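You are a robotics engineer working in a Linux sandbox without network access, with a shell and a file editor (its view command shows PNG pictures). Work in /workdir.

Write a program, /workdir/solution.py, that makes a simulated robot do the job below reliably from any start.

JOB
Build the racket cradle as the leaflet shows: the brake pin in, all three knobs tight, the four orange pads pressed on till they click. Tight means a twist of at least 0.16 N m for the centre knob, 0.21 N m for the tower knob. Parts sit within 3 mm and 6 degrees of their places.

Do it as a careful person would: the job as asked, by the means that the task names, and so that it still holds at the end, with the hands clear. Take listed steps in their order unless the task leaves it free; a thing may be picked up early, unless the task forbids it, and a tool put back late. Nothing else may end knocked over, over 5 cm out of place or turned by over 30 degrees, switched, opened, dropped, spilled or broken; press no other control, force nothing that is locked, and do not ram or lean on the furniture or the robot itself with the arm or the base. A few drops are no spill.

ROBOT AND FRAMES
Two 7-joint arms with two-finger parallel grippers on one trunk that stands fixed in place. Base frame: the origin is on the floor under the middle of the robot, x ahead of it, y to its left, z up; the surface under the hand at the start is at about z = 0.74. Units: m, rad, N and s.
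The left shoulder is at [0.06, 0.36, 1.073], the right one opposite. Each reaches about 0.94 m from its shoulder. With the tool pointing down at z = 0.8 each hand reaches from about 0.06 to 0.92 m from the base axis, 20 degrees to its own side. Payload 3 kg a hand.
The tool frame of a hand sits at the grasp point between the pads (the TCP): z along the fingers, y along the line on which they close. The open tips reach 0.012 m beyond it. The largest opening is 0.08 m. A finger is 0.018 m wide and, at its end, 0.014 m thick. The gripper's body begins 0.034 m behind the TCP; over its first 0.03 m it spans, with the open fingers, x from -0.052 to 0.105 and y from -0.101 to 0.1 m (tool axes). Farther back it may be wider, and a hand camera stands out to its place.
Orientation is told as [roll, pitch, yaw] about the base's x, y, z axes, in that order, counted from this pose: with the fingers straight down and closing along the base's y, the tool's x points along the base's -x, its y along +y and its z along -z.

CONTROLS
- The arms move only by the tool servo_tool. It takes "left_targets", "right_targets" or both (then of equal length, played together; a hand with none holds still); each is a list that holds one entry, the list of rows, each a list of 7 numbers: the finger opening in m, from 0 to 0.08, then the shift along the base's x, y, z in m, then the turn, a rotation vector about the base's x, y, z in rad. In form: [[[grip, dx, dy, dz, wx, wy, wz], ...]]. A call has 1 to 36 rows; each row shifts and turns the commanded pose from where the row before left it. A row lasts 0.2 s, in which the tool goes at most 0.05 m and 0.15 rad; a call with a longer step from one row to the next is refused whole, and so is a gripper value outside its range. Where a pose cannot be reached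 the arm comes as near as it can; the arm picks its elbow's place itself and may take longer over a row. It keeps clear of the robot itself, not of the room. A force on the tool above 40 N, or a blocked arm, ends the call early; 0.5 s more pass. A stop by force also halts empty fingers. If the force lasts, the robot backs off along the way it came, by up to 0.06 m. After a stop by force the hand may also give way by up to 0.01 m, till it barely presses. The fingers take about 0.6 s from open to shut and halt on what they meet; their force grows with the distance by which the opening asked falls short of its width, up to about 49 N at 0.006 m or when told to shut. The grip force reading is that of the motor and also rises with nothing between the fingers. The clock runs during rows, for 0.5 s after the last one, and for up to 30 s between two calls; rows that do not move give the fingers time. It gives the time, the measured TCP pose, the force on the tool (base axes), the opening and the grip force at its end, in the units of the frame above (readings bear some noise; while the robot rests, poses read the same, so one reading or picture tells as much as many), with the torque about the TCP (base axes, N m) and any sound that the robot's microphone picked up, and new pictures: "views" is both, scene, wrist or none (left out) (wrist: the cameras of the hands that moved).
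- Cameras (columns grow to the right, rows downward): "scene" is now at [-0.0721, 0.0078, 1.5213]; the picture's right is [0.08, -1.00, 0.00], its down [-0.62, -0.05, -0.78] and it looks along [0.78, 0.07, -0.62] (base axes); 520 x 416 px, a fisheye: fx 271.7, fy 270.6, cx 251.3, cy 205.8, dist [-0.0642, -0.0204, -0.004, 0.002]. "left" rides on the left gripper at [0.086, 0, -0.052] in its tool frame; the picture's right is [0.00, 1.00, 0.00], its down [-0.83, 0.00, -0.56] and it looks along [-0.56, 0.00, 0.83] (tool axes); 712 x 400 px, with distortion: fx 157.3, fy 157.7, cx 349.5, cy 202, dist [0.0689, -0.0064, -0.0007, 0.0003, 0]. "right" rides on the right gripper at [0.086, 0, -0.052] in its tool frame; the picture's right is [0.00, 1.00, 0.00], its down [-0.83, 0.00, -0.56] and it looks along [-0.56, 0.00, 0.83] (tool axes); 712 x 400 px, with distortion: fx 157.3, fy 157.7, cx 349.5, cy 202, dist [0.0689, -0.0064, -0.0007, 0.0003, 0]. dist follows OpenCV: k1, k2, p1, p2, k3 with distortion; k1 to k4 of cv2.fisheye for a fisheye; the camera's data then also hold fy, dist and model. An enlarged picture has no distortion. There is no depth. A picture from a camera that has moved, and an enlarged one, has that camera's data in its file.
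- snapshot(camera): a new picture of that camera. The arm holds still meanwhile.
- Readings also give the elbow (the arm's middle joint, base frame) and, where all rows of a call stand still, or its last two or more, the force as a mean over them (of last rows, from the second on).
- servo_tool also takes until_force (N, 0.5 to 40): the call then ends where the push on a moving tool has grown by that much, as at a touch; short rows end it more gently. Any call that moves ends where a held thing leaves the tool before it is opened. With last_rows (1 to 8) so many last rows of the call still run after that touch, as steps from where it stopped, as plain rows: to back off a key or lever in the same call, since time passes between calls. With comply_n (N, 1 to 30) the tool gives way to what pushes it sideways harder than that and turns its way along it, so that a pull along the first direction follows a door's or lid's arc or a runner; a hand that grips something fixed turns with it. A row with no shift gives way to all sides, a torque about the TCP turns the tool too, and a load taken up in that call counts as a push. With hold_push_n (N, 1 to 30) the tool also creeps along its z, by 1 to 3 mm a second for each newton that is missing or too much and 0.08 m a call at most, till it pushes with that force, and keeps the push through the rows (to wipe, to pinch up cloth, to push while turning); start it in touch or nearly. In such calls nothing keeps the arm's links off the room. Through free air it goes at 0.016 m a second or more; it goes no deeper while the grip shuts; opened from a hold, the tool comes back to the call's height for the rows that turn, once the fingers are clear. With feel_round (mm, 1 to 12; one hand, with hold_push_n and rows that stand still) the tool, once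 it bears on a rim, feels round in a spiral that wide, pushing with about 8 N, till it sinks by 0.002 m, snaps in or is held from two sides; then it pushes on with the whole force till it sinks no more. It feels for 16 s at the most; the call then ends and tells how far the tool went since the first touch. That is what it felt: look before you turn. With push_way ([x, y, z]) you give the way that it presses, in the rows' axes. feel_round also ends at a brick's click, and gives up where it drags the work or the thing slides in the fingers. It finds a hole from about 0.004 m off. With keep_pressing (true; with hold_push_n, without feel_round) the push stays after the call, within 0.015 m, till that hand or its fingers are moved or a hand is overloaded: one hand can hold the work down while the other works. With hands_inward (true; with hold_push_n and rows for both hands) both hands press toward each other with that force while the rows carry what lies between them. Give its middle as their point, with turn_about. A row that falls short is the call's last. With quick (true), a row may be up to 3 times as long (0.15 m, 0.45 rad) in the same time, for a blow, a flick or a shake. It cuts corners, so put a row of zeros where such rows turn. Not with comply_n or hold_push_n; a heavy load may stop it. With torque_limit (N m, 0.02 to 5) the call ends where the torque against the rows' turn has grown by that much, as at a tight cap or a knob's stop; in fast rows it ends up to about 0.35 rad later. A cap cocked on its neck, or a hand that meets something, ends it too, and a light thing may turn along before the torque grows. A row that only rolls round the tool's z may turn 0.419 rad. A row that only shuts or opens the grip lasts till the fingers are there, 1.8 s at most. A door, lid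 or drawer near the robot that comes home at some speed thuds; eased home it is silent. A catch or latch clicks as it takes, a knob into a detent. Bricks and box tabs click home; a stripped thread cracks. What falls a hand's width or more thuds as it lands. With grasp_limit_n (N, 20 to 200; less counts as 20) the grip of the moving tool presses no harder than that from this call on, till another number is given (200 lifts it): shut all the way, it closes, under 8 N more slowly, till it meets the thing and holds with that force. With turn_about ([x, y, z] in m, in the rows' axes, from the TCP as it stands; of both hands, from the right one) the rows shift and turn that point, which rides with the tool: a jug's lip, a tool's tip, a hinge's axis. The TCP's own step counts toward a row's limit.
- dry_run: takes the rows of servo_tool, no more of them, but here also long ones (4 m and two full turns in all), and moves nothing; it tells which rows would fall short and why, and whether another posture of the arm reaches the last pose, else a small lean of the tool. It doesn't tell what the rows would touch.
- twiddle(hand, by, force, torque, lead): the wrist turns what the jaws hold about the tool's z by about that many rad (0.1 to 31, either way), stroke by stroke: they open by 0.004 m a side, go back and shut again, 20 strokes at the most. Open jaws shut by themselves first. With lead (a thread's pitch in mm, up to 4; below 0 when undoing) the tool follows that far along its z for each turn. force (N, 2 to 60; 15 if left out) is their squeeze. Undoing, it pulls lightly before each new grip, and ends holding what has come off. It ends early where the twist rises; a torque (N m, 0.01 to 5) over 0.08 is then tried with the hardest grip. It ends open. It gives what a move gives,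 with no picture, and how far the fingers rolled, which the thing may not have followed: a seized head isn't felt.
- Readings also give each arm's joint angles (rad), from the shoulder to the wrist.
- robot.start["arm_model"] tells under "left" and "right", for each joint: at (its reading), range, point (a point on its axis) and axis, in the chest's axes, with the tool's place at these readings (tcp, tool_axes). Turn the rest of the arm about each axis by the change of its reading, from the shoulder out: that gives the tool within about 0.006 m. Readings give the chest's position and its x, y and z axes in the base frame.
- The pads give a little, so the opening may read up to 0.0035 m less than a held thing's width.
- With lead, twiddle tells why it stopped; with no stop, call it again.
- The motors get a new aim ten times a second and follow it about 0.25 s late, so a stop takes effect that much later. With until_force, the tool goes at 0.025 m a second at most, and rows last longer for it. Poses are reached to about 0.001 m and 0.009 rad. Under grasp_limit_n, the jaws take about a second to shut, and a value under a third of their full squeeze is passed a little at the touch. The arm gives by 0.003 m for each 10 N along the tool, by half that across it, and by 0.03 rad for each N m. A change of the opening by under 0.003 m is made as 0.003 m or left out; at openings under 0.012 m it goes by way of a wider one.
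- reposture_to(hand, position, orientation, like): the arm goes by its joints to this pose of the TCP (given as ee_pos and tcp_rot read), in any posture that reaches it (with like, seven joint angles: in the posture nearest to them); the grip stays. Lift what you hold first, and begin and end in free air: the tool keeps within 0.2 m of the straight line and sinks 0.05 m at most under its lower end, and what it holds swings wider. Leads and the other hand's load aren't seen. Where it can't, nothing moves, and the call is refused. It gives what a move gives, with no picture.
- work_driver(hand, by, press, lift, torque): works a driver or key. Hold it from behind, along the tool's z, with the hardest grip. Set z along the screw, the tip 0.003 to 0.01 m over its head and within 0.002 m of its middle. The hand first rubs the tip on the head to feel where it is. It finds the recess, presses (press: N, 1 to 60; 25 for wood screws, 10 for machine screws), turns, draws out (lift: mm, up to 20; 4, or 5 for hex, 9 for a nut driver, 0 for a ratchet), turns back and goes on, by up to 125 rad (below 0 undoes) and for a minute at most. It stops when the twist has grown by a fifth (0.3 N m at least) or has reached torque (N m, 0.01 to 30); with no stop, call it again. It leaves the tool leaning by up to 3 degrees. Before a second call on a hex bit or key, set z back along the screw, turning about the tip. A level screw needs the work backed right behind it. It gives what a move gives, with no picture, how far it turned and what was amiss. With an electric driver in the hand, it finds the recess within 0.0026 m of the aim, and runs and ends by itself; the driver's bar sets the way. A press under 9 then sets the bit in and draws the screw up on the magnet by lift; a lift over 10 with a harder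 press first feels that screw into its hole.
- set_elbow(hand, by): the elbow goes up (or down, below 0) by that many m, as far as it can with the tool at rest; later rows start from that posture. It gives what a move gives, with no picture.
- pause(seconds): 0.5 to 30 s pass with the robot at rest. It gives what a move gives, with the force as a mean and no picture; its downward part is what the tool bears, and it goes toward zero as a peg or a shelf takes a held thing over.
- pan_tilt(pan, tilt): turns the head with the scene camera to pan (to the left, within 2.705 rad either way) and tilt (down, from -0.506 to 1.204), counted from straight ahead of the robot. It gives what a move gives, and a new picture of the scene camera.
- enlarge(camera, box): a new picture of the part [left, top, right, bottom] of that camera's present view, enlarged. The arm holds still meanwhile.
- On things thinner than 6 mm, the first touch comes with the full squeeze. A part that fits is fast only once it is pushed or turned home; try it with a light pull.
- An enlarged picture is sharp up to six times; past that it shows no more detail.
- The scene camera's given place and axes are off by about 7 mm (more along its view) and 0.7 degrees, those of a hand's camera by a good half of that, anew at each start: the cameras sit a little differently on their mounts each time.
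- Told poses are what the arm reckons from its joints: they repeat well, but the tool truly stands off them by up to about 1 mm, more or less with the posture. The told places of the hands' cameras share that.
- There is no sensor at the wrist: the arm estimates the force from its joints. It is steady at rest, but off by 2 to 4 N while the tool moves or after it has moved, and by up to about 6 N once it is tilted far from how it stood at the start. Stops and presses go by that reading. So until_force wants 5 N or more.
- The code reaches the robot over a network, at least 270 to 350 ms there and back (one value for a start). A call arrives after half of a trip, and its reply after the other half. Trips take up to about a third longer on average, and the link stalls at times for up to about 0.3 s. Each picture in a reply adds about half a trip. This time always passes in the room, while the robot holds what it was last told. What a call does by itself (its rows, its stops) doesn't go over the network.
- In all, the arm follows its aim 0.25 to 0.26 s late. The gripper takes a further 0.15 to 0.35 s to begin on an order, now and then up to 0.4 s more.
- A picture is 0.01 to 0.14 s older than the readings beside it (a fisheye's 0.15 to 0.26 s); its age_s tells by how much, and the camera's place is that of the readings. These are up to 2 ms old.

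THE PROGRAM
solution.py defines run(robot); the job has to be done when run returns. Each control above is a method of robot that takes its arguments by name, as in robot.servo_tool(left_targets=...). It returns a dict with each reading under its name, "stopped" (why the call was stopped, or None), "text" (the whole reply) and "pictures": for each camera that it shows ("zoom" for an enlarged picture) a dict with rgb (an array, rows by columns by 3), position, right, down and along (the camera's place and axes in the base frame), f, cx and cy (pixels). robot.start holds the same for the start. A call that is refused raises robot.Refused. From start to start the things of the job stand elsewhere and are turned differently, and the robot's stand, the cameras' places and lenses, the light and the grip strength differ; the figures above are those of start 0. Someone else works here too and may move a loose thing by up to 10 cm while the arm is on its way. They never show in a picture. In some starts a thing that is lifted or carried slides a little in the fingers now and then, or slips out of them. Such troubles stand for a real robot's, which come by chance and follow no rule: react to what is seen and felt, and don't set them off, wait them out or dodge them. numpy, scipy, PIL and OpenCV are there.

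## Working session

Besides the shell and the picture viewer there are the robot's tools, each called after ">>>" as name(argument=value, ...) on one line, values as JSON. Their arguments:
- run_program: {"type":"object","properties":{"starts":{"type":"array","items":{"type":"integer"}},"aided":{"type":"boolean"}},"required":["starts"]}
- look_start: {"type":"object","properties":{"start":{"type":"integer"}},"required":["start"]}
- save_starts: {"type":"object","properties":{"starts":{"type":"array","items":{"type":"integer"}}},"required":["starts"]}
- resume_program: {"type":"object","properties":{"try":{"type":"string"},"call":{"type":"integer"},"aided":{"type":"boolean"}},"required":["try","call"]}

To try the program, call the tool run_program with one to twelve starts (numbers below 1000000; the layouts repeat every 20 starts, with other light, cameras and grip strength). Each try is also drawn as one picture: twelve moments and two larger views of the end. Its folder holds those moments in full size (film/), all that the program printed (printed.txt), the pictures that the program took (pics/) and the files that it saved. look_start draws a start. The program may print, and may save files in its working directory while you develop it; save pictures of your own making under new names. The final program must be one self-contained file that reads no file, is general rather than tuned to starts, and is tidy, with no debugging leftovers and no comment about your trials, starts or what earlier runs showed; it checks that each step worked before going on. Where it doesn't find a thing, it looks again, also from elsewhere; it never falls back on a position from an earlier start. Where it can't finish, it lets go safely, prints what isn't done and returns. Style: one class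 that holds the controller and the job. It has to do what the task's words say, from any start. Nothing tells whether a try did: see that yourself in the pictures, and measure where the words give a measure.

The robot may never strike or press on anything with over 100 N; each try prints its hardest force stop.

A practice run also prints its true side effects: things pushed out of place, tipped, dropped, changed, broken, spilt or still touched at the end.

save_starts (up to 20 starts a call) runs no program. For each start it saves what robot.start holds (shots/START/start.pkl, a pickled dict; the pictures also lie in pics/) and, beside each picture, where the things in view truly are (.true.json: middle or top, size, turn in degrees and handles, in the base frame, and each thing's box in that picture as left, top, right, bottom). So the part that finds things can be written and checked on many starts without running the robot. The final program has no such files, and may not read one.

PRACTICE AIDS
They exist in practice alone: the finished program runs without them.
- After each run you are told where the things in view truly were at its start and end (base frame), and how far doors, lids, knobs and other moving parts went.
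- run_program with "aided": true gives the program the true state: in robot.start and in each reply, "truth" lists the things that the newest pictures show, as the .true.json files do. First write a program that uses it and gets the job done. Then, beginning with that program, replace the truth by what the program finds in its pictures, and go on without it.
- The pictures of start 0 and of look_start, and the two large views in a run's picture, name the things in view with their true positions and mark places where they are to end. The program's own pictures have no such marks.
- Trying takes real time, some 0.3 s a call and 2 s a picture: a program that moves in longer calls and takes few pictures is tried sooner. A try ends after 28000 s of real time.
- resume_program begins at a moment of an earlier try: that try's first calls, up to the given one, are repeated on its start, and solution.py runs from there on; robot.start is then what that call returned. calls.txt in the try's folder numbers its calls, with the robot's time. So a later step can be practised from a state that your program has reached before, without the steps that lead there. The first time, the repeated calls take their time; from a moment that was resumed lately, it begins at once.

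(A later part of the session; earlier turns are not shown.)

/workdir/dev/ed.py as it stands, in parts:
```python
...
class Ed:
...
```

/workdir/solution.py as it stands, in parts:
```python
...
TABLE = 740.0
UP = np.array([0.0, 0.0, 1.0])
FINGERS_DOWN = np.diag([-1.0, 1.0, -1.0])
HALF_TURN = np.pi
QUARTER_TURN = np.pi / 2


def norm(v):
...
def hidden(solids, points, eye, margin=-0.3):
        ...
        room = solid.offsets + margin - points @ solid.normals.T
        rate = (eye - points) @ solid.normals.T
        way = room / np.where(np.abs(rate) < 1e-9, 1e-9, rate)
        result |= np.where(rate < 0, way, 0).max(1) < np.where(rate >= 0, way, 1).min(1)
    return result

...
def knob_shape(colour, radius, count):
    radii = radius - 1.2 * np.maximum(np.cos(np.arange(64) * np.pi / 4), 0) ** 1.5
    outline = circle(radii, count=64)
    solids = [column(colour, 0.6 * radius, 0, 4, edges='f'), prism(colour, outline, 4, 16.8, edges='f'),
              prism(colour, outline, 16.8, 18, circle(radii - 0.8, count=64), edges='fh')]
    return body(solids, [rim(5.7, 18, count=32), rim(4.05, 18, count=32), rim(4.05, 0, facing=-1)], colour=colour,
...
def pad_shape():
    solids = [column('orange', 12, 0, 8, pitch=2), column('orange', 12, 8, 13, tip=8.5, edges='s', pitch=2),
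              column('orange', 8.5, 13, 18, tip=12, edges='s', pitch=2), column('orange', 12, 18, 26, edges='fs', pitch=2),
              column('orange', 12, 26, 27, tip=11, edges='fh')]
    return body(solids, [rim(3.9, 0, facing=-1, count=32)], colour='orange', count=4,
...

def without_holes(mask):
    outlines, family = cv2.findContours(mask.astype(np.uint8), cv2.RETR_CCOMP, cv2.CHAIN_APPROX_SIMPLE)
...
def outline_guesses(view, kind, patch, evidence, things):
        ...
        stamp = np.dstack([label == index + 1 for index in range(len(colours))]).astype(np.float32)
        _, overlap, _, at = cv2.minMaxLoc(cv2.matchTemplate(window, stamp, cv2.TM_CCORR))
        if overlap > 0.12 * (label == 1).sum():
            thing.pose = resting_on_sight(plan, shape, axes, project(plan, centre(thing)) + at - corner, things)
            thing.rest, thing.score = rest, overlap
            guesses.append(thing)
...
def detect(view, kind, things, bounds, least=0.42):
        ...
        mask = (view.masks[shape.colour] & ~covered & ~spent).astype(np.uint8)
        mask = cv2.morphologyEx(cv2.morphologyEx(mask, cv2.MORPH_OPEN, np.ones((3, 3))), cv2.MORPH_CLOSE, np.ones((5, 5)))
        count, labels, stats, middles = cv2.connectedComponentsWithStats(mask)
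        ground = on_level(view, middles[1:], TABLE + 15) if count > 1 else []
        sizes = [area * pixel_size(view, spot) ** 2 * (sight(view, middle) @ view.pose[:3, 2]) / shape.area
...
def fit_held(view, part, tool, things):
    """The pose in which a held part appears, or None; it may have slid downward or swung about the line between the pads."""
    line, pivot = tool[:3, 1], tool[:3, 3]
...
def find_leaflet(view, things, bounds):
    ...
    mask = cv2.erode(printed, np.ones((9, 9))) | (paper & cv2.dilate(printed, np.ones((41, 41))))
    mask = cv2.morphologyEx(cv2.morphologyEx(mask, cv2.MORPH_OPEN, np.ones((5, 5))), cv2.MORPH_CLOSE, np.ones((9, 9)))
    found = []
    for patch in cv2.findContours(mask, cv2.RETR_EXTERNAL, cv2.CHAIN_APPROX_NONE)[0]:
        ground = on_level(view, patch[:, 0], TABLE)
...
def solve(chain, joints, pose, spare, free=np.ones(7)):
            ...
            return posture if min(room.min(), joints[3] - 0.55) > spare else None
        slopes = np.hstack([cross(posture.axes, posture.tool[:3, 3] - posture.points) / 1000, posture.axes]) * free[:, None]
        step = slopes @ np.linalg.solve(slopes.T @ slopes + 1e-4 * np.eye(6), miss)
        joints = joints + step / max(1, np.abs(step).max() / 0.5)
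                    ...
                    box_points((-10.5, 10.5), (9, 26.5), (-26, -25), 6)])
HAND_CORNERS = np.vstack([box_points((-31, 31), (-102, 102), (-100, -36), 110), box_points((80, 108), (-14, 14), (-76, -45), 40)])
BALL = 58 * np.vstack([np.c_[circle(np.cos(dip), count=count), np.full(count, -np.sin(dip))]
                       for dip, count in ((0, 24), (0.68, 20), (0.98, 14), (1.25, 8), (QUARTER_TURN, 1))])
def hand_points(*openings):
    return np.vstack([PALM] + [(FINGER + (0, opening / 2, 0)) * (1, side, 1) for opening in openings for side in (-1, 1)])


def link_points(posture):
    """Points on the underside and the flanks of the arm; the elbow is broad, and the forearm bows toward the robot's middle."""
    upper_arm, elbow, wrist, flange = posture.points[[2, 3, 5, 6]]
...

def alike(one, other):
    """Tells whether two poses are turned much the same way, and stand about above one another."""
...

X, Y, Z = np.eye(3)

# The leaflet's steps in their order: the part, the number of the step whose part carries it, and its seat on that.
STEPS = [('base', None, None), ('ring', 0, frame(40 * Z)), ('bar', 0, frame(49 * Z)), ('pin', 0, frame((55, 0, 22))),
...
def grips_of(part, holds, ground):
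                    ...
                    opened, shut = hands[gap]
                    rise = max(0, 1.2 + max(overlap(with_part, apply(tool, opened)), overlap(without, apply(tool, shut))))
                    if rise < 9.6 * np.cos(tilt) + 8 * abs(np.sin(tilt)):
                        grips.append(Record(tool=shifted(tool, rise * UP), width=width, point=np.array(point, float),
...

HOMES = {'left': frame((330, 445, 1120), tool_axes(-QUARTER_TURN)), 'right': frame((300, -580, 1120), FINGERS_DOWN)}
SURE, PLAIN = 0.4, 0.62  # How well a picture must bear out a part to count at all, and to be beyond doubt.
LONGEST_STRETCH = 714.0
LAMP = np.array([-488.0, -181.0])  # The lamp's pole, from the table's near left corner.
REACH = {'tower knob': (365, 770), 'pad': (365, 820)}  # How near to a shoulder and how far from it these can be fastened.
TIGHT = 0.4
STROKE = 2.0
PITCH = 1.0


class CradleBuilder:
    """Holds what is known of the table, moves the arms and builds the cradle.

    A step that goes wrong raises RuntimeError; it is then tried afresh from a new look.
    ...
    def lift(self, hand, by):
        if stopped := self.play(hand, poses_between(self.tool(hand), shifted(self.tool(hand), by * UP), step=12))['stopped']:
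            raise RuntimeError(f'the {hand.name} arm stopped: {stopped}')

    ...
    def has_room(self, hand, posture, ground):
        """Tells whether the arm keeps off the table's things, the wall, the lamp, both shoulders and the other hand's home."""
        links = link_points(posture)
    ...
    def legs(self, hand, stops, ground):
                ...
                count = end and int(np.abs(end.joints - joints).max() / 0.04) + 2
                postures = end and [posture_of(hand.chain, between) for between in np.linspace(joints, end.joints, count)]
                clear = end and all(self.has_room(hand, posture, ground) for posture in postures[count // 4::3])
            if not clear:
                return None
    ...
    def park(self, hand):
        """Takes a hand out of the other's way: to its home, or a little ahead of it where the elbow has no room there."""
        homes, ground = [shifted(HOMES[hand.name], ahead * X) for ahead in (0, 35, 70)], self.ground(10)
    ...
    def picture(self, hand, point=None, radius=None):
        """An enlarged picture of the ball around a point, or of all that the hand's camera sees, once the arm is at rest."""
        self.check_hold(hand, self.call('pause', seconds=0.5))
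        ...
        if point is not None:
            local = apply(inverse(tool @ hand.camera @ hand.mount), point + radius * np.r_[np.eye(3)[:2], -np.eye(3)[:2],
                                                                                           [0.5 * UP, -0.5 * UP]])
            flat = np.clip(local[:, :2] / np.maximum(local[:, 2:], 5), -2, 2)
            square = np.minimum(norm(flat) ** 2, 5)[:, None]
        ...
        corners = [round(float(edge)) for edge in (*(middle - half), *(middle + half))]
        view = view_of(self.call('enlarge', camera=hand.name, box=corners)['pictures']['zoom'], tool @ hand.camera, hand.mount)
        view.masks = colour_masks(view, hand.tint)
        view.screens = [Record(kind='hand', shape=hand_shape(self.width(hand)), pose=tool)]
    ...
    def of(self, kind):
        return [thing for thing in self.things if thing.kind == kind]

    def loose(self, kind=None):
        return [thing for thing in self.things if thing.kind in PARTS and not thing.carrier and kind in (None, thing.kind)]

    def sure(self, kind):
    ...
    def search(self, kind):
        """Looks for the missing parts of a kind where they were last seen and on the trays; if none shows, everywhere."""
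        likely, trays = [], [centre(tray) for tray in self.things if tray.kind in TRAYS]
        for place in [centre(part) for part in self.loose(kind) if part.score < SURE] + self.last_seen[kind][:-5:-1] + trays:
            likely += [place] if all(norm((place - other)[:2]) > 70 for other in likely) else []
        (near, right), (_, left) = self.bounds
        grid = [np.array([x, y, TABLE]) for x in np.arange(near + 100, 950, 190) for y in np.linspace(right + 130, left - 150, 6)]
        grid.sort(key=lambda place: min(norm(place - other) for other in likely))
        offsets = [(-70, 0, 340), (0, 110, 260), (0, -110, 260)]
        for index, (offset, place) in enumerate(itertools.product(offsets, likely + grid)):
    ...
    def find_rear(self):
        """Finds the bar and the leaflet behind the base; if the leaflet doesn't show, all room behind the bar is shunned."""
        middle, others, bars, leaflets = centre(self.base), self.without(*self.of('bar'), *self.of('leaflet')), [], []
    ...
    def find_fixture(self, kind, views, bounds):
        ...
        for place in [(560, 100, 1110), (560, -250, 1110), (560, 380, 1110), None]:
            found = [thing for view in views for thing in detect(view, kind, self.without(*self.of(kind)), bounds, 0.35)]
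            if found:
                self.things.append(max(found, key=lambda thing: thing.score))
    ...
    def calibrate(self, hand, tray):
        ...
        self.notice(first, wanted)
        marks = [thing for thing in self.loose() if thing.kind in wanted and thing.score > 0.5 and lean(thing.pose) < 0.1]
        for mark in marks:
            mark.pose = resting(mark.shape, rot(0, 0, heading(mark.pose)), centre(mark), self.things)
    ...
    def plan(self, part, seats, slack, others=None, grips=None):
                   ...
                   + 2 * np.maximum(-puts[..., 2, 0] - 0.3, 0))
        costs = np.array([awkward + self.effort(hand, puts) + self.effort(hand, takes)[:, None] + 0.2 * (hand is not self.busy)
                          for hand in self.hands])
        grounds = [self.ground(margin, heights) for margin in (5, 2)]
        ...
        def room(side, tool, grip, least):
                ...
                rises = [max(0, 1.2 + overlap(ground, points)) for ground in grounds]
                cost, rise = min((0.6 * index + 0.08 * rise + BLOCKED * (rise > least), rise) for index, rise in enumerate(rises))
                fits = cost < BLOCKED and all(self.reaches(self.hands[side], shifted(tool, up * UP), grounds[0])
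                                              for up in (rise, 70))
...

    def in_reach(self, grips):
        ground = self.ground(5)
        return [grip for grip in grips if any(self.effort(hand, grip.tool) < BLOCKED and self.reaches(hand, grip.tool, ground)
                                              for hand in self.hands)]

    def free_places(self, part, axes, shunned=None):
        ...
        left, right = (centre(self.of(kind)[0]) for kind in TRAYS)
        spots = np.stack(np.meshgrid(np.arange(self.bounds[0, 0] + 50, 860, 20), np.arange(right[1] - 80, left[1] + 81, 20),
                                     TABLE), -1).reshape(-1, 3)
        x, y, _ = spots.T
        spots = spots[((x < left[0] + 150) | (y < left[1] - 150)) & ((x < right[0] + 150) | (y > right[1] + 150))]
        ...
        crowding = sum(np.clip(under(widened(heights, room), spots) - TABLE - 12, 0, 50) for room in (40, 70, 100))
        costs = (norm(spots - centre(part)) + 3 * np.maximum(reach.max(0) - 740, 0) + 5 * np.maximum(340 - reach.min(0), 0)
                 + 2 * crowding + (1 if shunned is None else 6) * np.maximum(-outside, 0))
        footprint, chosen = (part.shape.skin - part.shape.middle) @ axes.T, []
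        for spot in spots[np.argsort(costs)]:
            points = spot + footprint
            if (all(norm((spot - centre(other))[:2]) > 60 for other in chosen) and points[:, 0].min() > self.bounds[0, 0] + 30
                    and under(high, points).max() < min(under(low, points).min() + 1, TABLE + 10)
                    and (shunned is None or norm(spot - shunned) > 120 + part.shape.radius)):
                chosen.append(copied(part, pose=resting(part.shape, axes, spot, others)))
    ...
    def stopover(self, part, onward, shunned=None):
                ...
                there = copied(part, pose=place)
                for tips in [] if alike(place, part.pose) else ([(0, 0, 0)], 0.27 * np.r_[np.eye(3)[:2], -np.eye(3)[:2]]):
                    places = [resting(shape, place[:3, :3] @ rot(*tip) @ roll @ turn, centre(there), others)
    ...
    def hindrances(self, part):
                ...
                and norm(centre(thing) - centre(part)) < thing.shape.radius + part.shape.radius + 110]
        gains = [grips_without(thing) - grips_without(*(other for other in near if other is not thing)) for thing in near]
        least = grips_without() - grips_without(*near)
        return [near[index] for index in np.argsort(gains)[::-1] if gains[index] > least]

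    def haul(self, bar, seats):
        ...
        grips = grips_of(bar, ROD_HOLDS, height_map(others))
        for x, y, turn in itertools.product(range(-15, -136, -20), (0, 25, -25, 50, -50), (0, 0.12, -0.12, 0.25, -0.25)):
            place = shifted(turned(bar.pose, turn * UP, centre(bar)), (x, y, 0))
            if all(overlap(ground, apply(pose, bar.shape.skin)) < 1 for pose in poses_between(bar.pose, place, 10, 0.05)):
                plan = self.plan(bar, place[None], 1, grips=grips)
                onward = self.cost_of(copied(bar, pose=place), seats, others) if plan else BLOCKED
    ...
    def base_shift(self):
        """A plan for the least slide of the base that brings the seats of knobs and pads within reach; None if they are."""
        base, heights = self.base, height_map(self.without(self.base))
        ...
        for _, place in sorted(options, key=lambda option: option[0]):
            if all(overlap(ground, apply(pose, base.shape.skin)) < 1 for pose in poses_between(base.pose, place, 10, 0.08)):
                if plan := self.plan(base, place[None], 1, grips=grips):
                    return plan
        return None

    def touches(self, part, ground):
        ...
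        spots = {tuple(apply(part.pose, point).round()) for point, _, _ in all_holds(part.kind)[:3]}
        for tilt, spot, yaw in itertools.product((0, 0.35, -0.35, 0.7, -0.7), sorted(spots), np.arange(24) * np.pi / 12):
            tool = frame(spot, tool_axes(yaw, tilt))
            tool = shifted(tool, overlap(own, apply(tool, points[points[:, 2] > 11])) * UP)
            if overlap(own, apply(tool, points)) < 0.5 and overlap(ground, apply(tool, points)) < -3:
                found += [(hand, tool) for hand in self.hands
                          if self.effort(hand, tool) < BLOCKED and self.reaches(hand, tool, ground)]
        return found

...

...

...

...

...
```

```bash
cd /workdir; cp solution.py /tmp/before.py; cat > /tmp/tidy.py <<'E'
exec(open('/workdir/dev/ed.py').read())
with Ed('b_models') as e:
    e.rep("""              column('orange', 8.5, 13, 18, tip=12, edges='s', pitch=2), column('orange', 12, 18, 26, edges='fs', pitch=2),
              column('orange', 12, 26, 27, tip=11, edges='fh')]""",
"""              column('orange', 8.5, 13, 18, tip=12, edges='s', pitch=2),
              column('orange', 12, 18, 26, edges='fs', pitch=2), column('orange', 12, 26, 27, tip=11, edges='fh')]""")
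with Ed('d_finding') as e:
    e.rep("""        mask = cv2.morphologyEx(cv2.morphologyEx(mask, cv2.MORPH_OPEN, np.ones((3, 3))), cv2.MORPH_CLOSE, np.ones((5, 5)))
        count, labels, stats, middles = cv2.connectedComponentsWithStats(mask)
""", """        count, labels, stats, middles = cv2.connectedComponentsWithStats(cleaned(mask, 3, 5))
""")
    e.rep("""    mask = cv2.morphologyEx(cv2.morphologyEx(mask, cv2.MORPH_OPEN, np.ones((5, 5))), cv2.MORPH_CLOSE, np.ones((9, 9)))
    found = []
    for patch in cv2.findContours(mask, cv2.RETR_EXTERNAL""", """    found = []
    for patch in cv2.findContours(cleaned(mask, 5, 9), cv2.RETR_EXTERNAL""")
    e.rep("""def without_holes(mask):""", """def cleaned(mask, speck, gap):
    \"\"\"The mask without its specks and with its gaps filled, up to these sizes in pixels.\"\"\"
    mask = cv2.morphologyEx(mask, cv2.MORPH_OPEN, np.ones((speck, speck)))
    return cv2.morphologyEx(mask, cv2.MORPH_CLOSE, np.ones((gap, gap)))


def without_holes(mask):""")
    e.rep("The pose in which a held part appears, or None; it may have slid downward or swung about the line between the pads.",
          "The pose in which a held part appears, or None; it may have slid downward or swung between the pads.")
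with Ed('e_reach') as e:
    e.rep("""        slopes = np.hstack([cross(posture.axes, posture.tool[:3, 3] - posture.points) / 1000, posture.axes]) * free[:, None]
""", """        levers = posture.tool[:3, 3] - posture.points
        slopes = np.hstack([cross(posture.axes, levers) / 1000, posture.axes]) * free[:, None]
""")
    e.rep("""(-100, -36), 110), box_points((80, 108)""", """(-100, -36), 110),
                          box_points((80, 108)""")
    e.rep("""    return np.vstack([PALM] + [(FINGER + (0, opening / 2, 0)) * (1, side, 1) for opening in openings for side in (-1, 1)])
""", """    fingers = [(FINGER + (0, opening / 2, 0)) * (1, side, 1) for opening in openings for side in (-1, 1)]
    return np.vstack([PALM] + fingers)
""")
    e.rep("Points on the underside and the flanks of the arm; the elbow is broad, and the forearm bows toward the robot's middle.",
          "Points on the arm's underside and flanks; the elbow is broad, and the forearm bows toward the robot's middle.")
    e.rep("""                    rise = max(0, 1.2 + max(overlap(with_part, apply(tool, opened)), overlap(without, apply(tool, shut))))
""", """                    lack = max(overlap(with_part, apply(tool, opened)), overlap(without, apply(tool, shut)))
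                    rise = max(0, 1.2 + lack)
""")
with Ed('f_job') as e:
    e.swap("HOMES = {", "\n\nclass CradleBuilder", """HOMES = {'left': frame((330, 445, 1120), tool_axes(-QUARTER_TURN)), 'right': frame((300, -580, 1120), FINGERS_DOWN)}
SURE, PLAIN = 0.4, 0.62  # How well a picture must bear out a part to count at all, and to be beyond doubt.
LONGEST_STRETCH = 714.0
LAMP = np.array([-488.0, -181.0])  # The lamp's pole, from the table's near left corner.
REACH = {'tower knob': (365, 770), 'pad': (365, 820)}  # The distances from a shoulder at which these can be fastened.
TIGHT = 0.4  # The twist to which the knobs are tightened, in N m.
STROKE = 2.0  # The turn of one stroke on a knob.
PITCH = 1.0  # The pitch of the knobs' threads.
""")
    e.rep("""        if stopped := self.play(hand, poses_between(self.tool(hand), shifted(self.tool(hand), by * UP), step=12))['stopped']:
""", """        poses = poses_between(self.tool(hand), shifted(self.tool(hand), by * UP), step=12)
        if stopped := self.play(hand, poses)['stopped']:
""")
    e.rep("Tells whether the arm keeps off the table's things, the wall, the lamp, both shoulders and the other hand's home.",
          "Tells whether the arm keeps off the things, the wall, the lamp, both shoulders and the other hand's home.")
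    e.rep("""                postures = end and [posture_of(hand.chain, between) for between in np.linspace(joints, end.joints, count)]
""", """                postures = end and [posture_of(hand.chain, between)
                                    for between in np.linspace(joints, end.joints, count)]
""")
    e.rep("Takes a hand out of the other's way: to its home, or a little ahead of it where the elbow has no room there.",
          "Takes a hand out of the other's way: to its home, or a little ahead of it if the elbow lacks room there.")
    e.rep("An enlarged picture of the ball around a point, or of all that the hand's camera sees, once the arm is at rest.",
          "An enlarged picture of the ball around a point, or of all that the camera sees, once the arm is at rest.")
    e.rep("""            local = apply(inverse(tool @ hand.camera @ hand.mount), point + radius * np.r_[np.eye(3)[:2], -np.eye(3)[:2],
                                                                                           [0.5 * UP, -0.5 * UP]])
""", """            ball = point + radius * np.array([X, Y, -X, -Y, 0.5 * UP, -0.5 * UP])
            local = apply(inverse(tool @ hand.camera @ hand.mount), ball)
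""")
    e.rep("""        view = view_of(self.call('enlarge', camera=hand.name, box=corners)['pictures']['zoom'], tool @ hand.camera, hand.mount)
""", """        zoom = self.call('enlarge', camera=hand.name, box=corners)['pictures']['zoom']
        view = view_of(zoom, tool @ hand.camera, hand.mount)
""")
    e.rep("""        return [thing for thing in self.things if thing.kind in PARTS and not thing.carrier and kind in (None, thing.kind)]
""", """        return [thing for thing in self.things
                if thing.kind in PARTS and not thing.carrier and kind in (None, thing.kind)]
""")
    e.rep("Looks for the missing parts of a kind where they were last seen and on the trays; if none shows, everywhere.",
          "Looks for the missing parts of a kind where they were last seen and on the trays, then everywhere.")
    e.rep("""        for place in [centre(part) for part in self.loose(kind) if part.score < SURE] + self.last_seen[kind][:-5:-1] + trays:
""", """        doubtful = [centre(part) for part in self.loose(kind) if part.score < SURE]
        for place in doubtful + self.last_seen[kind][:-5:-1] + trays:
""")
    e.rep("""        grid = [np.array([x, y, TABLE]) for x in np.arange(near + 100, 950, 190) for y in np.linspace(right + 130, left - 150, 6)]
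""", """        grid = [np.array([x, y, TABLE]) for x in np.arange(near + 100, 950, 190)
                for y in np.linspace(right + 130, left - 150, 6)]
""")
    e.rep("Finds the bar and the leaflet behind the base; if the leaflet doesn't show, all room behind the bar is shunned.",
          "Finds the bar and the leaflet behind the base; if no leaflet shows, all room behind the bar is shunned.")
    e.rep("""            found = [thing for view in views for thing in detect(view, kind, self.without(*self.of(kind)), bounds, 0.35)]
""", """            others = self.without(*self.of(kind))
            found = [thing for view in views for thing in detect(view, kind, others, bounds, 0.35)]
""")
    e.rep("""        marks = [thing for thing in self.loose() if thing.kind in wanted and thing.score > 0.5 and lean(thing.pose) < 0.1]
""", """        marks = [part for part in self.loose() if part.kind in wanted and part.score > 0.5 and lean(part.pose) < 0.1]
""")
    e.rep("""self.effort(hand, takes)[:, None] + 0.2 * (hand is not self.busy)
                          for hand in self.hands])""", """self.effort(hand, takes)[:, None]
                          + 0.2 * (hand is not self.busy) for hand in self.hands])""")
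    e.rep("""BLOCKED * (rise > least), rise) for index, rise in enumerate(rises))""", """BLOCKED * (rise > least), rise)
                                 for index, rise in enumerate(rises))""")
    e.rep("""        return [grip for grip in grips if any(self.effort(hand, grip.tool) < BLOCKED and self.reaches(hand, grip.tool, ground)
                                              for hand in self.hands)]
""", """        return [grip for grip in grips if any(self.attains(hand, grip.tool, ground) for hand in self.hands)]
""")
    e.rep("""    def in_reach(self, grips):""", """    def attains(self, hand, tool, ground):
        return self.effort(hand, tool) < BLOCKED and self.reaches(hand, tool, ground)

    def in_reach(self, grips):""")
    e.rep("""                found += [(hand, tool) for hand in self.hands
                          if self.effort(hand, tool) < BLOCKED and self.reaches(hand, tool, ground)]
""", """                found += [(hand, tool) for hand in self.hands if self.attains(hand, tool, ground)]
""")
    e.rep("""        spots = np.stack(np.meshgrid(np.arange(self.bounds[0, 0] + 50, 860, 20), np.arange(right[1] - 80, left[1] + 81, 20),
                                     TABLE), -1).reshape(-1, 3)
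""", """        xs, ys = np.arange(self.bounds[0, 0] + 50, 860, 20), np.arange(right[1] - 80, left[1] + 81, 20)
        spots = np.stack(np.meshgrid(xs, ys, TABLE), -1).reshape(-1, 3)
""")
    e.rep("""        costs = (norm(spots - centre(part)) + 3 * np.maximum(reach.max(0) - 740, 0) + 5 * np.maximum(340 - reach.min(0), 0)
                 + 2 * crowding + (1 if shunned is None else 6) * np.maximum(-outside, 0))
""", """        costs = (norm(spots - centre(part)) + 3 * np.maximum(reach.max(0) - 740, 0)
                 + 5 * np.maximum(340 - reach.min(0), 0) + 2 * crowding
                 + (1 if shunned is None else 6) * np.maximum(-outside, 0))
""")
    e.rep("""for other in chosen) and points[:, 0].min() > self.bounds[0, 0] + 30
""", """for other in chosen)
                    and points[:, 0].min() > self.bounds[0, 0] + 30
""")
    e.rep("""([(0, 0, 0)], 0.27 * np.r_[np.eye(3)[:2], -np.eye(3)[:2]])""", """([(0, 0, 0)], 0.27 * np.array([X, Y, -X, -Y]))""")
    e.rep("""        gains = [grips_without(thing) - grips_without(*(other for other in near if other is not thing)) for thing in near]
""", """        gains = [grips_without(thing) - grips_without(*(other for other in near if other is not thing))
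                 for thing in near]
""")
    e.rep("""        for x, y, turn in itertools.product(range(-15, -136, -20), (0, 25, -25, 50, -50), (0, 0.12, -0.12, 0.25, -0.25)):
""", """        turns = (0, 0.12, -0.12, 0.25, -0.25)
        for x, y, turn in itertools.product(range(-15, -136, -20), (0, 25, -25, 50, -50), turns):
""")
    e.rep("""            if all(overlap(ground, apply(pose, bar.shape.skin)) < 1 for pose in poses_between(bar.pose, place, 10, 0.05)):
""", """            if slides_freely(bar, place, ground, 0.05):
""")
    e.rep("""            if all(overlap(ground, apply(pose, base.shape.skin)) < 1 for pose in poses_between(base.pose, place, 10, 0.08)):
                if plan := self.plan(base, place[None], 1, grips=grips):
                    return plan
""", """            if plan := slides_freely(base, place, ground, 0.08) and self.plan(base, place[None], 1, grips=grips):
                return plan
""")
    e.rep("A plan for the least slide of the base that brings the seats of knobs and pads within reach; None if they are.",
          "A plan for the least slide of the base that brings knobs and pads within reach; None if they will be.")
    e.rep("""        for tilt, spot, yaw in itertools.product((0, 0.35, -0.35, 0.7, -0.7), sorted(spots), np.arange(24) * np.pi / 12):
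""", """        for tilt, spot, yaw in itertools.product((0, 0.35, -0.35, 0.7, -0.7), sorted(spots), ALL_ROUND):
""")
    e.rep("""itertools.product(self.hands, np.arange(24) * np.pi / 12, tilts)""", """itertools.product(self.hands, ALL_ROUND, tilts)""")
    e.rep("""        low = height_map([thing for thing in others if apply(thing.pose, thing.shape.corners)[:, 2].min() < skin[:, 2].max()])
""", """        low = height_map([thing for thing in others
                          if apply(thing.pose, thing.shape.corners)[:, 2].min() < skin[:, 2].max()])
""")
    e.rep("Slides a part that no grip can get at into the open, under the fingertips; tells whether there was a way to.",
          "Slides a part that no grip can get at into the open, under the fingertips; tells whether it could.")
    e.rep("""            if all(overlap(ground, apply(pose, points)) < -3 for pose in poses) and self.reaches(hand, poses[-1], ground):
""", """            clear = all(overlap(ground, apply(pose, points)) < -3 for pose in poses)
            if clear and self.reaches(hand, poses[-1], ground):
""")
    e.rep("Finds how the part sits in the fingers now; doubt tells how far it may have moved: level, between the pads, down.",
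          "Finds how the part sits in the fingers; doubt tells how far it may have moved: level, sideways and down.")
    e.rep("""        view = self.picture(hand, apply(self.tool(hand) @ hand.grasp, part.shape.middle), min(part.shape.radius + 8, 110))
""", """        middle = apply(self.tool(hand) @ hand.grasp, part.shape.middle)
        view = self.picture(hand, middle, min(part.shape.radius + 8, 110))
""")
    e.rep("Measures a thing of the cradle anew, if the view bears it out; tries it turned further until the fit is plain.",
          "Measures a thing of the cradle anew, if the view bears it out; tries further turns until the fit is plain.")
    e.rep("""            end = max(fit.short - 1, 1 + overlap(self.ground(2), apply(above(0), hand_points(hand.room, hand.held_width))))
""", """            seated_hand = apply(above(0), hand_points(hand.room, hand.held_width))
            end = max(fit.short - 1, 1 + overlap(self.ground(2), seated_hand))
""")
    e.rep("""            trials = [copied(part, pose=shifted(turned(seat, tip * seat[:3, 1], middle * (1, 1, 0) + seat[2, 3] * UP), up * UP))
""", """            foot = middle * (1, 1, 0) + seat[2, 3] * UP
            trials = [copied(part, pose=shifted(turned(seat, tip * seat[:3, 1], foot), up * UP))
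""")
    e.rep("Presses on the top of a part with the fingertips; a far-stretched arm gives a long way before it bears down.",
          "Presses on the top of a part with the fingertips; a far-stretched arm gives a long way before it bears.")
    e.rep("""Runs a knob down its thread, in strokes that keep the fingers clear of its neighbours; tells whether it got tight.

        Where the cradle gives way, the hand circles round the knob in a stroke; the next one begins on that circle's middle.
""", """Runs a knob down its thread in strokes that keep clear of its neighbours; tells whether it got tight.

        Where the cradle gives way, the hand circles round the knob in a stroke; the next begins at the circle's middle.
""")
    e.rep("""        opening, across = 2 * knob.shape.corners[:, 0].max() + 15, knob.carrier.pose[:3, 1] * (knob.carrier is not self.base)
        hand, tool = self.from_above(apply(knob.pose, (0, 0, 16)) - height * UP, opening, np.linspace(0, -STROKE, 5), across)
""", """        opening, point = 2 * knob.shape.corners[:, 0].max() + 15, apply(knob.pose, (0, 0, 16)) - height * UP
        across = knob.carrier.pose[:3, 1] * (knob.carrier is not self.base)
        hand, tool = self.from_above(point, opening, np.linspace(0, -STROKE, 5), across)
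""")
    e.rep("""        if any(self.feel_down(hand, shifted(tool, (height + up) * UP), step=step) > 4 for up, step in ((10, 4), (0, 2.5))):
            self.lift(hand, 25)
            return False
""", """        for up, step in ((10, 4), (0, 2.5)):
            if self.feel_down(hand, shifted(tool, (height + up) * UP), step=step) > 4:
                self.lift(hand, 25)
                return False
""")
    e.rep("""            part = self.inspect(plans[index].hand if plans[index] else self.hand_near(centre(parts[index])), parts[index])
""", """            hand = plans[index].hand if plans[index] else self.hand_near(centre(parts[index]))
            part = self.inspect(hand, parts[index])
""")
    e.rep("Brings a part that can't go straight to its seat to a better place, or else puts a neighbour out of its way.",
          "Brings a part that can't go straight to its seat to a better place, or puts a neighbour out of its way.")
    e.rep("""        elif not (any(self.put_aside(thing, centre(part)) for thing in (*self.hindrances(part), part)) or self.coax(part)):
""", """        elif not (any(self.put_aside(thing, centre(part)) for thing in (*self.hindrances(part), part))
                  or self.coax(part)):
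""")
    e.rep("Moves those loose parts aside that the bar would come down on, or that the cradle would shut in as it grows.",
          "Moves those loose parts aside that the bar would come down on, or that the growing cradle would shut in.")
    e.rep("""            if part.kind == 'bar' or part.score < SURE or norm(centre(part) - centre(self.base)) > 320 + part.shape.radius:
""", """            far = norm(centre(part) - centre(self.base)) > 320 + part.shape.radius
            if part.kind == 'bar' or part.score < SURE or far:
""")
    e.rep("Puts a part on its seat, given in the frame of the thing that carries it, unless one is there; then secures it.",
          "Puts a part on its seat, which is given in its carrier's frame, unless one is there; then secures it.")
    e.rep("""                        and overlap(ground, apply(tool, self.outline_points(hand))) < 0 and self.reaches(hand, tool, ground)):
""", """                        and overlap(ground, apply(tool, self.outline_points(hand))) < 0
                        and self.reaches(hand, tool, ground)):
""")
with Ed('e_reach') as e:
    e.rep("""def alike(one, other):""", """def slides_freely(thing, place, ground, turn):
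    \"\"\"Tells whether a thing can slide straight to a place, checked in steps of the given turn at most.\"\"\"
    return all(overlap(ground, apply(pose, thing.shape.skin)) < 1
               for pose in poses_between(thing.pose, place, 10, turn))


def alike(one, other):""")
    e.rep("X, Y, Z = np.eye(3)\n\n", "")
with Ed('a_geometry') as e:
    e.rep("UP = np.array([0.0, 0.0, 1.0])\n", "X, Y, Z = np.eye(3)\nUP = Z\n")
    e.rep("QUARTER_TURN = np.pi / 2\n", "QUARTER_TURN = np.pi / 2\nALL_ROUND = np.arange(24) * np.pi / 12\n")
E
python /tmp/tidy.py && python dev/mk.py final; awk 'length>120{print FILENAME":"FNR": "$0}' src/*.py
cat > dev/lint.py <<'E'
"""crude unused-name check for solution.py"""
import ast,collections,builtins
src=open('/workdir/solution.py').read(); t=ast.parse(src)
uses=collections.Counter()
for n in ast.walk(t):
    if isinstance(n,ast.Name) and isinstance(n.ctx,ast.Load): uses[n.id]+=1
    if isinstance(n,ast.Attribute) and isinstance(n.ctx,ast.Load): uses[n.attr]+=1
for n in ast.walk(t):
    if isinstance(n,(ast.FunctionDef,ast.ClassDef)) and not uses[n.name]: print('unused def',n.name)
    if isinstance(n,ast.Attribute) and isinstance(n.ctx,ast.Store) and not uses[n.attr]: print('unused attr',n.attr)
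    if isinstance(n,ast.Call) and getattr(n.func,'id','')=='Record':
        for k in n.keywords:
            if k.arg and not any(isinstance(m,ast.Attribute) and m.attr==k.arg and isinstance(m.ctx,ast.Load) for m in ast.walk(t)): print('unused field',k.arg)
top=set()
for n in t.body:
    if isinstance(n,ast.Assign):
        for m in ast.walk(n):
            if isinstance(m,ast.Name) and isinstance(m.ctx,ast.Store):
                top.add(m.id)
                if not uses[m.id]: print('unused const',m.id)
    if isinstance(n,(ast.FunctionDef,ast.ClassDef)): top.add(n.name)
    if isinstance(n,(ast.Import,ast.ImportFrom)):
        for a in n.names:
            top.add(a.asname or a.name)
            if not uses[a.asname or a.name]: print('unused import',a.name)
funcs=[n for n in t.body if isinstance(n,ast.FunctionDef)]+[m for n in t.body if isinstance(n,ast.ClassDef) for m in n.body if isinstance(m,ast.FunctionDef)]
for f in funcs:
    st={m.id for m in ast.walk(f) if isinstance(m,ast.Name) and isinstance(m.ctx,ast.Store)}|{m.arg for m in ast.walk(f) if isinstance(m,ast.arg)}|{m.name for m in ast.walk(f) if isinstance(m,(ast.FunctionDef,ast.ExceptHandler)) and m is not f and m.name}
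    ld={m.id for m in ast.walk(f) if isinstance(m,ast.Name) and isinstance(m.ctx,ast.Load)}
    for x in st-ld-{'_','self'}: print('unused local',f.name,x)
    for x in ld-st-top-set(dir(builtins)): print('UNDEFINED',f.name,x)
    for x in (st&top)-{'_'}: print('shadows',f.name,x)
print('classes',[n.name for n in ast.walk(t) if isinstance(n,ast.ClassDef)])
E
python dev/lint.py
```

```text
built 2315 lines {'final': 1}
unused def run
unused def __init__
shadows swing axis
shadows circle count
shadows prism count
shadows shares count
shadows box z
shadows column count
shadows rim count
shadows rim z
shadows hidden rate
shadows bar_shape side
shadows knob_shape count
shadows knob_shape outline
shadows block_shape z
shadows arm_shape side
shadows arm_shape z
shadows support_shape z
shadows hand_shape side
shadows thing_of kind
shadows on_level z
shadows match_edges side
shadows edge_support slack
shadows table_tint width
shadows outline_guesses kind
shadows outline_guesses overlap
shadows hole_contrast z
shadows find_hole_end side
shadows find_hole_end z
shadows detect count
shadows detect kind
shadows detect_on kind
shadows poses_between count
shadows box_points z
shadows hand_points side
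shadows link_points side
shadows is_round kind
shadows likenesses count
shadows likenesses kind
shadows all_holds kind
shadows grips_of axis
shadows grips_of side
shadows grips_of width
shadows __init__ kind
shadows has_room z
shadows legs count
shadows of kind
shadows loose kind
shadows sure kind
shadows notice kind
shadows missing kind
shadows search kind
shadows inspect side
shadows inspect kind
shadows survey kind
shadows find_rear side
shadows find_fixture kind
shadows calibrate kind
shadows plan side
shadows plan slack
shadows free_places kind
shadows foreseen count
shadows foreseen kind
shadows insert on
shadows aim_at side
shadows height_over side
shadows height_over entry
shadows tighten count
shadows fetch kind
shadows fetch slack
shadows fetch short
shadows mount kind
shadows secure kind
shadows assemble kind
shadows build kind
classes ['CradleBuilder']
```

```bash
cd /workdir; python - <<'E'
exec(open('/workdir/dev/ed.py').read())
with Ed('a_geometry') as e:
    e.rep("""        rate = (eye - points) @ solid.normals.T
        way = room / np.where(np.abs(rate) < 1e-9, 1e-9, rate)
        result |= np.where(rate < 0, way, 0).max(1) < np.where(rate >= 0, way, 1).min(1)
""","""        slope = (eye - points) @ solid.normals.T
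        way = room / np.where(np.abs(slope) < 1e-9, 1e-9, slope)
        result |= np.where(slope < 0, way, 0).max(1) < np.where(slope >= 0, way, 1).min(1)
""")
with Ed('b_models') as e:
    e.rep("""    outline = circle(radii, count=64)
    solids = [column(colour, 0.6 * radius, 0, 4, edges='f'), prism(colour, outline, 4, 16.8, edges='f'),
              prism(colour, outline, 16.8,""","""    lobes = circle(radii, count=64)
    solids = [column(colour, 0.6 * radius, 0, 4, edges='f'), prism(colour, lobes, 4, 16.8, edges='f'),
              prism(colour, lobes, 16.8,""")
with Ed('d_finding') as e:
    e.rep("_, overlap, _, at = cv2","_, match, _, at = cv2")
    e.rep("if overlap > 0.12 * (label","if match > 0.12 * (label")
    e.rep("thing.rest, thing.score = rest, overlap","thing.rest, thing.score = rest, match")
E
python dev/mk.py final; python dev/lint.py | grep -v shadows; awk 'length>120' solution.py | wc -l; grep -n -B3 -A2 '^# -----' solution.py | cut -c1-110; tail -c 200 solution.py | od -c | tail -3
export OMP_NUM_THREADS=1 OPENBLAS_NUM_THREADS=1; (python dev/sim.py 0-9 0 q > /tmp/s1.txt 2>&1 & python dev/sim.py 10-19 0 q > /tmp/s2.txt 2>&1; wait); cat /tmp/s1.txt /tmp/s2.txt | cut -c1-200
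```

```text
built 2315 lines {'final': 1}
unused def run
unused def __init__
classes ['CradleBuilder']
0
16-
17-cv2.setNumThreads(1)
18-
19:# ---------------------------------------------------------------------------------------- geometry
20-
21-TABLE = 740.0
--
183-    return apply(thing.pose, thing.shape.middle)
184-
185-
186:# ------------------------------------------------------------------------------------------ models
187-
188-UPRIGHT = np.eye(3)
--
311-    return Record(**{**vars(thing), **changes})
312-
313-
314:# ------------------------------------------------------------------------------------ edge fitting
315-
316-def view_of(picture, told, mount):
--
499-    return mount
500-
501-
502:# ---------------------------------------------------------------------------------- finding things
503-
504-TABLE_TINT = np.array([0.13, 0.27])
--
856-    return np.array([(xs[row + 4], right), (FAR, np.clip(right + TABLE_WIDTH, left - 30, left + 120))])
857-
858-
859:# ----------------------------------------------------------------------------- reach and clearance
860-
861-CELL = 2.0
--
1033-    return norm((one - other)[:2, 3]) < 30 and np.abs(one - other)[:3, :3].max() < 0.25
1034-
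1035-
1036:# ---------------------------------------------------------------------------------- grips and seats
1037-
1038-# The leaflet's steps in their order: the part, the number of the step whose part carries it, and its sea
--
1126-    return grips
1127-
1128-
1129:# ---------------------------------------------------------------------------------- the controller
1130-
1131-HOMES = {'left': frame((330, 445, 1120), tool_axes(-QUARTER_TURN)), 'right': frame((300, -580, 1120), FIN
0000260   e   B   u   i   l   d   e   r   (   r   o   b   o   t   )   .
0000300   b   u   i   l   d   (   )  \n
0000310
10 of 10
17/0 ok cpu27 calls[377, 36] puts101 ['pad'] {'Setback: the right arm finds no way.': 1} 
10 of 10
```

```bash
cd /workdir; rm -rf src_v036; cp -r src src_v036; md5sum solution.py; df -h /workdir | tail -1; du -sh runs
```

```text
f471f87f61c0c6fc3bcbc547a42be58c  solution.py
/dev/vda        252G  7.5G   74G  10% /
5.9G	runs
```

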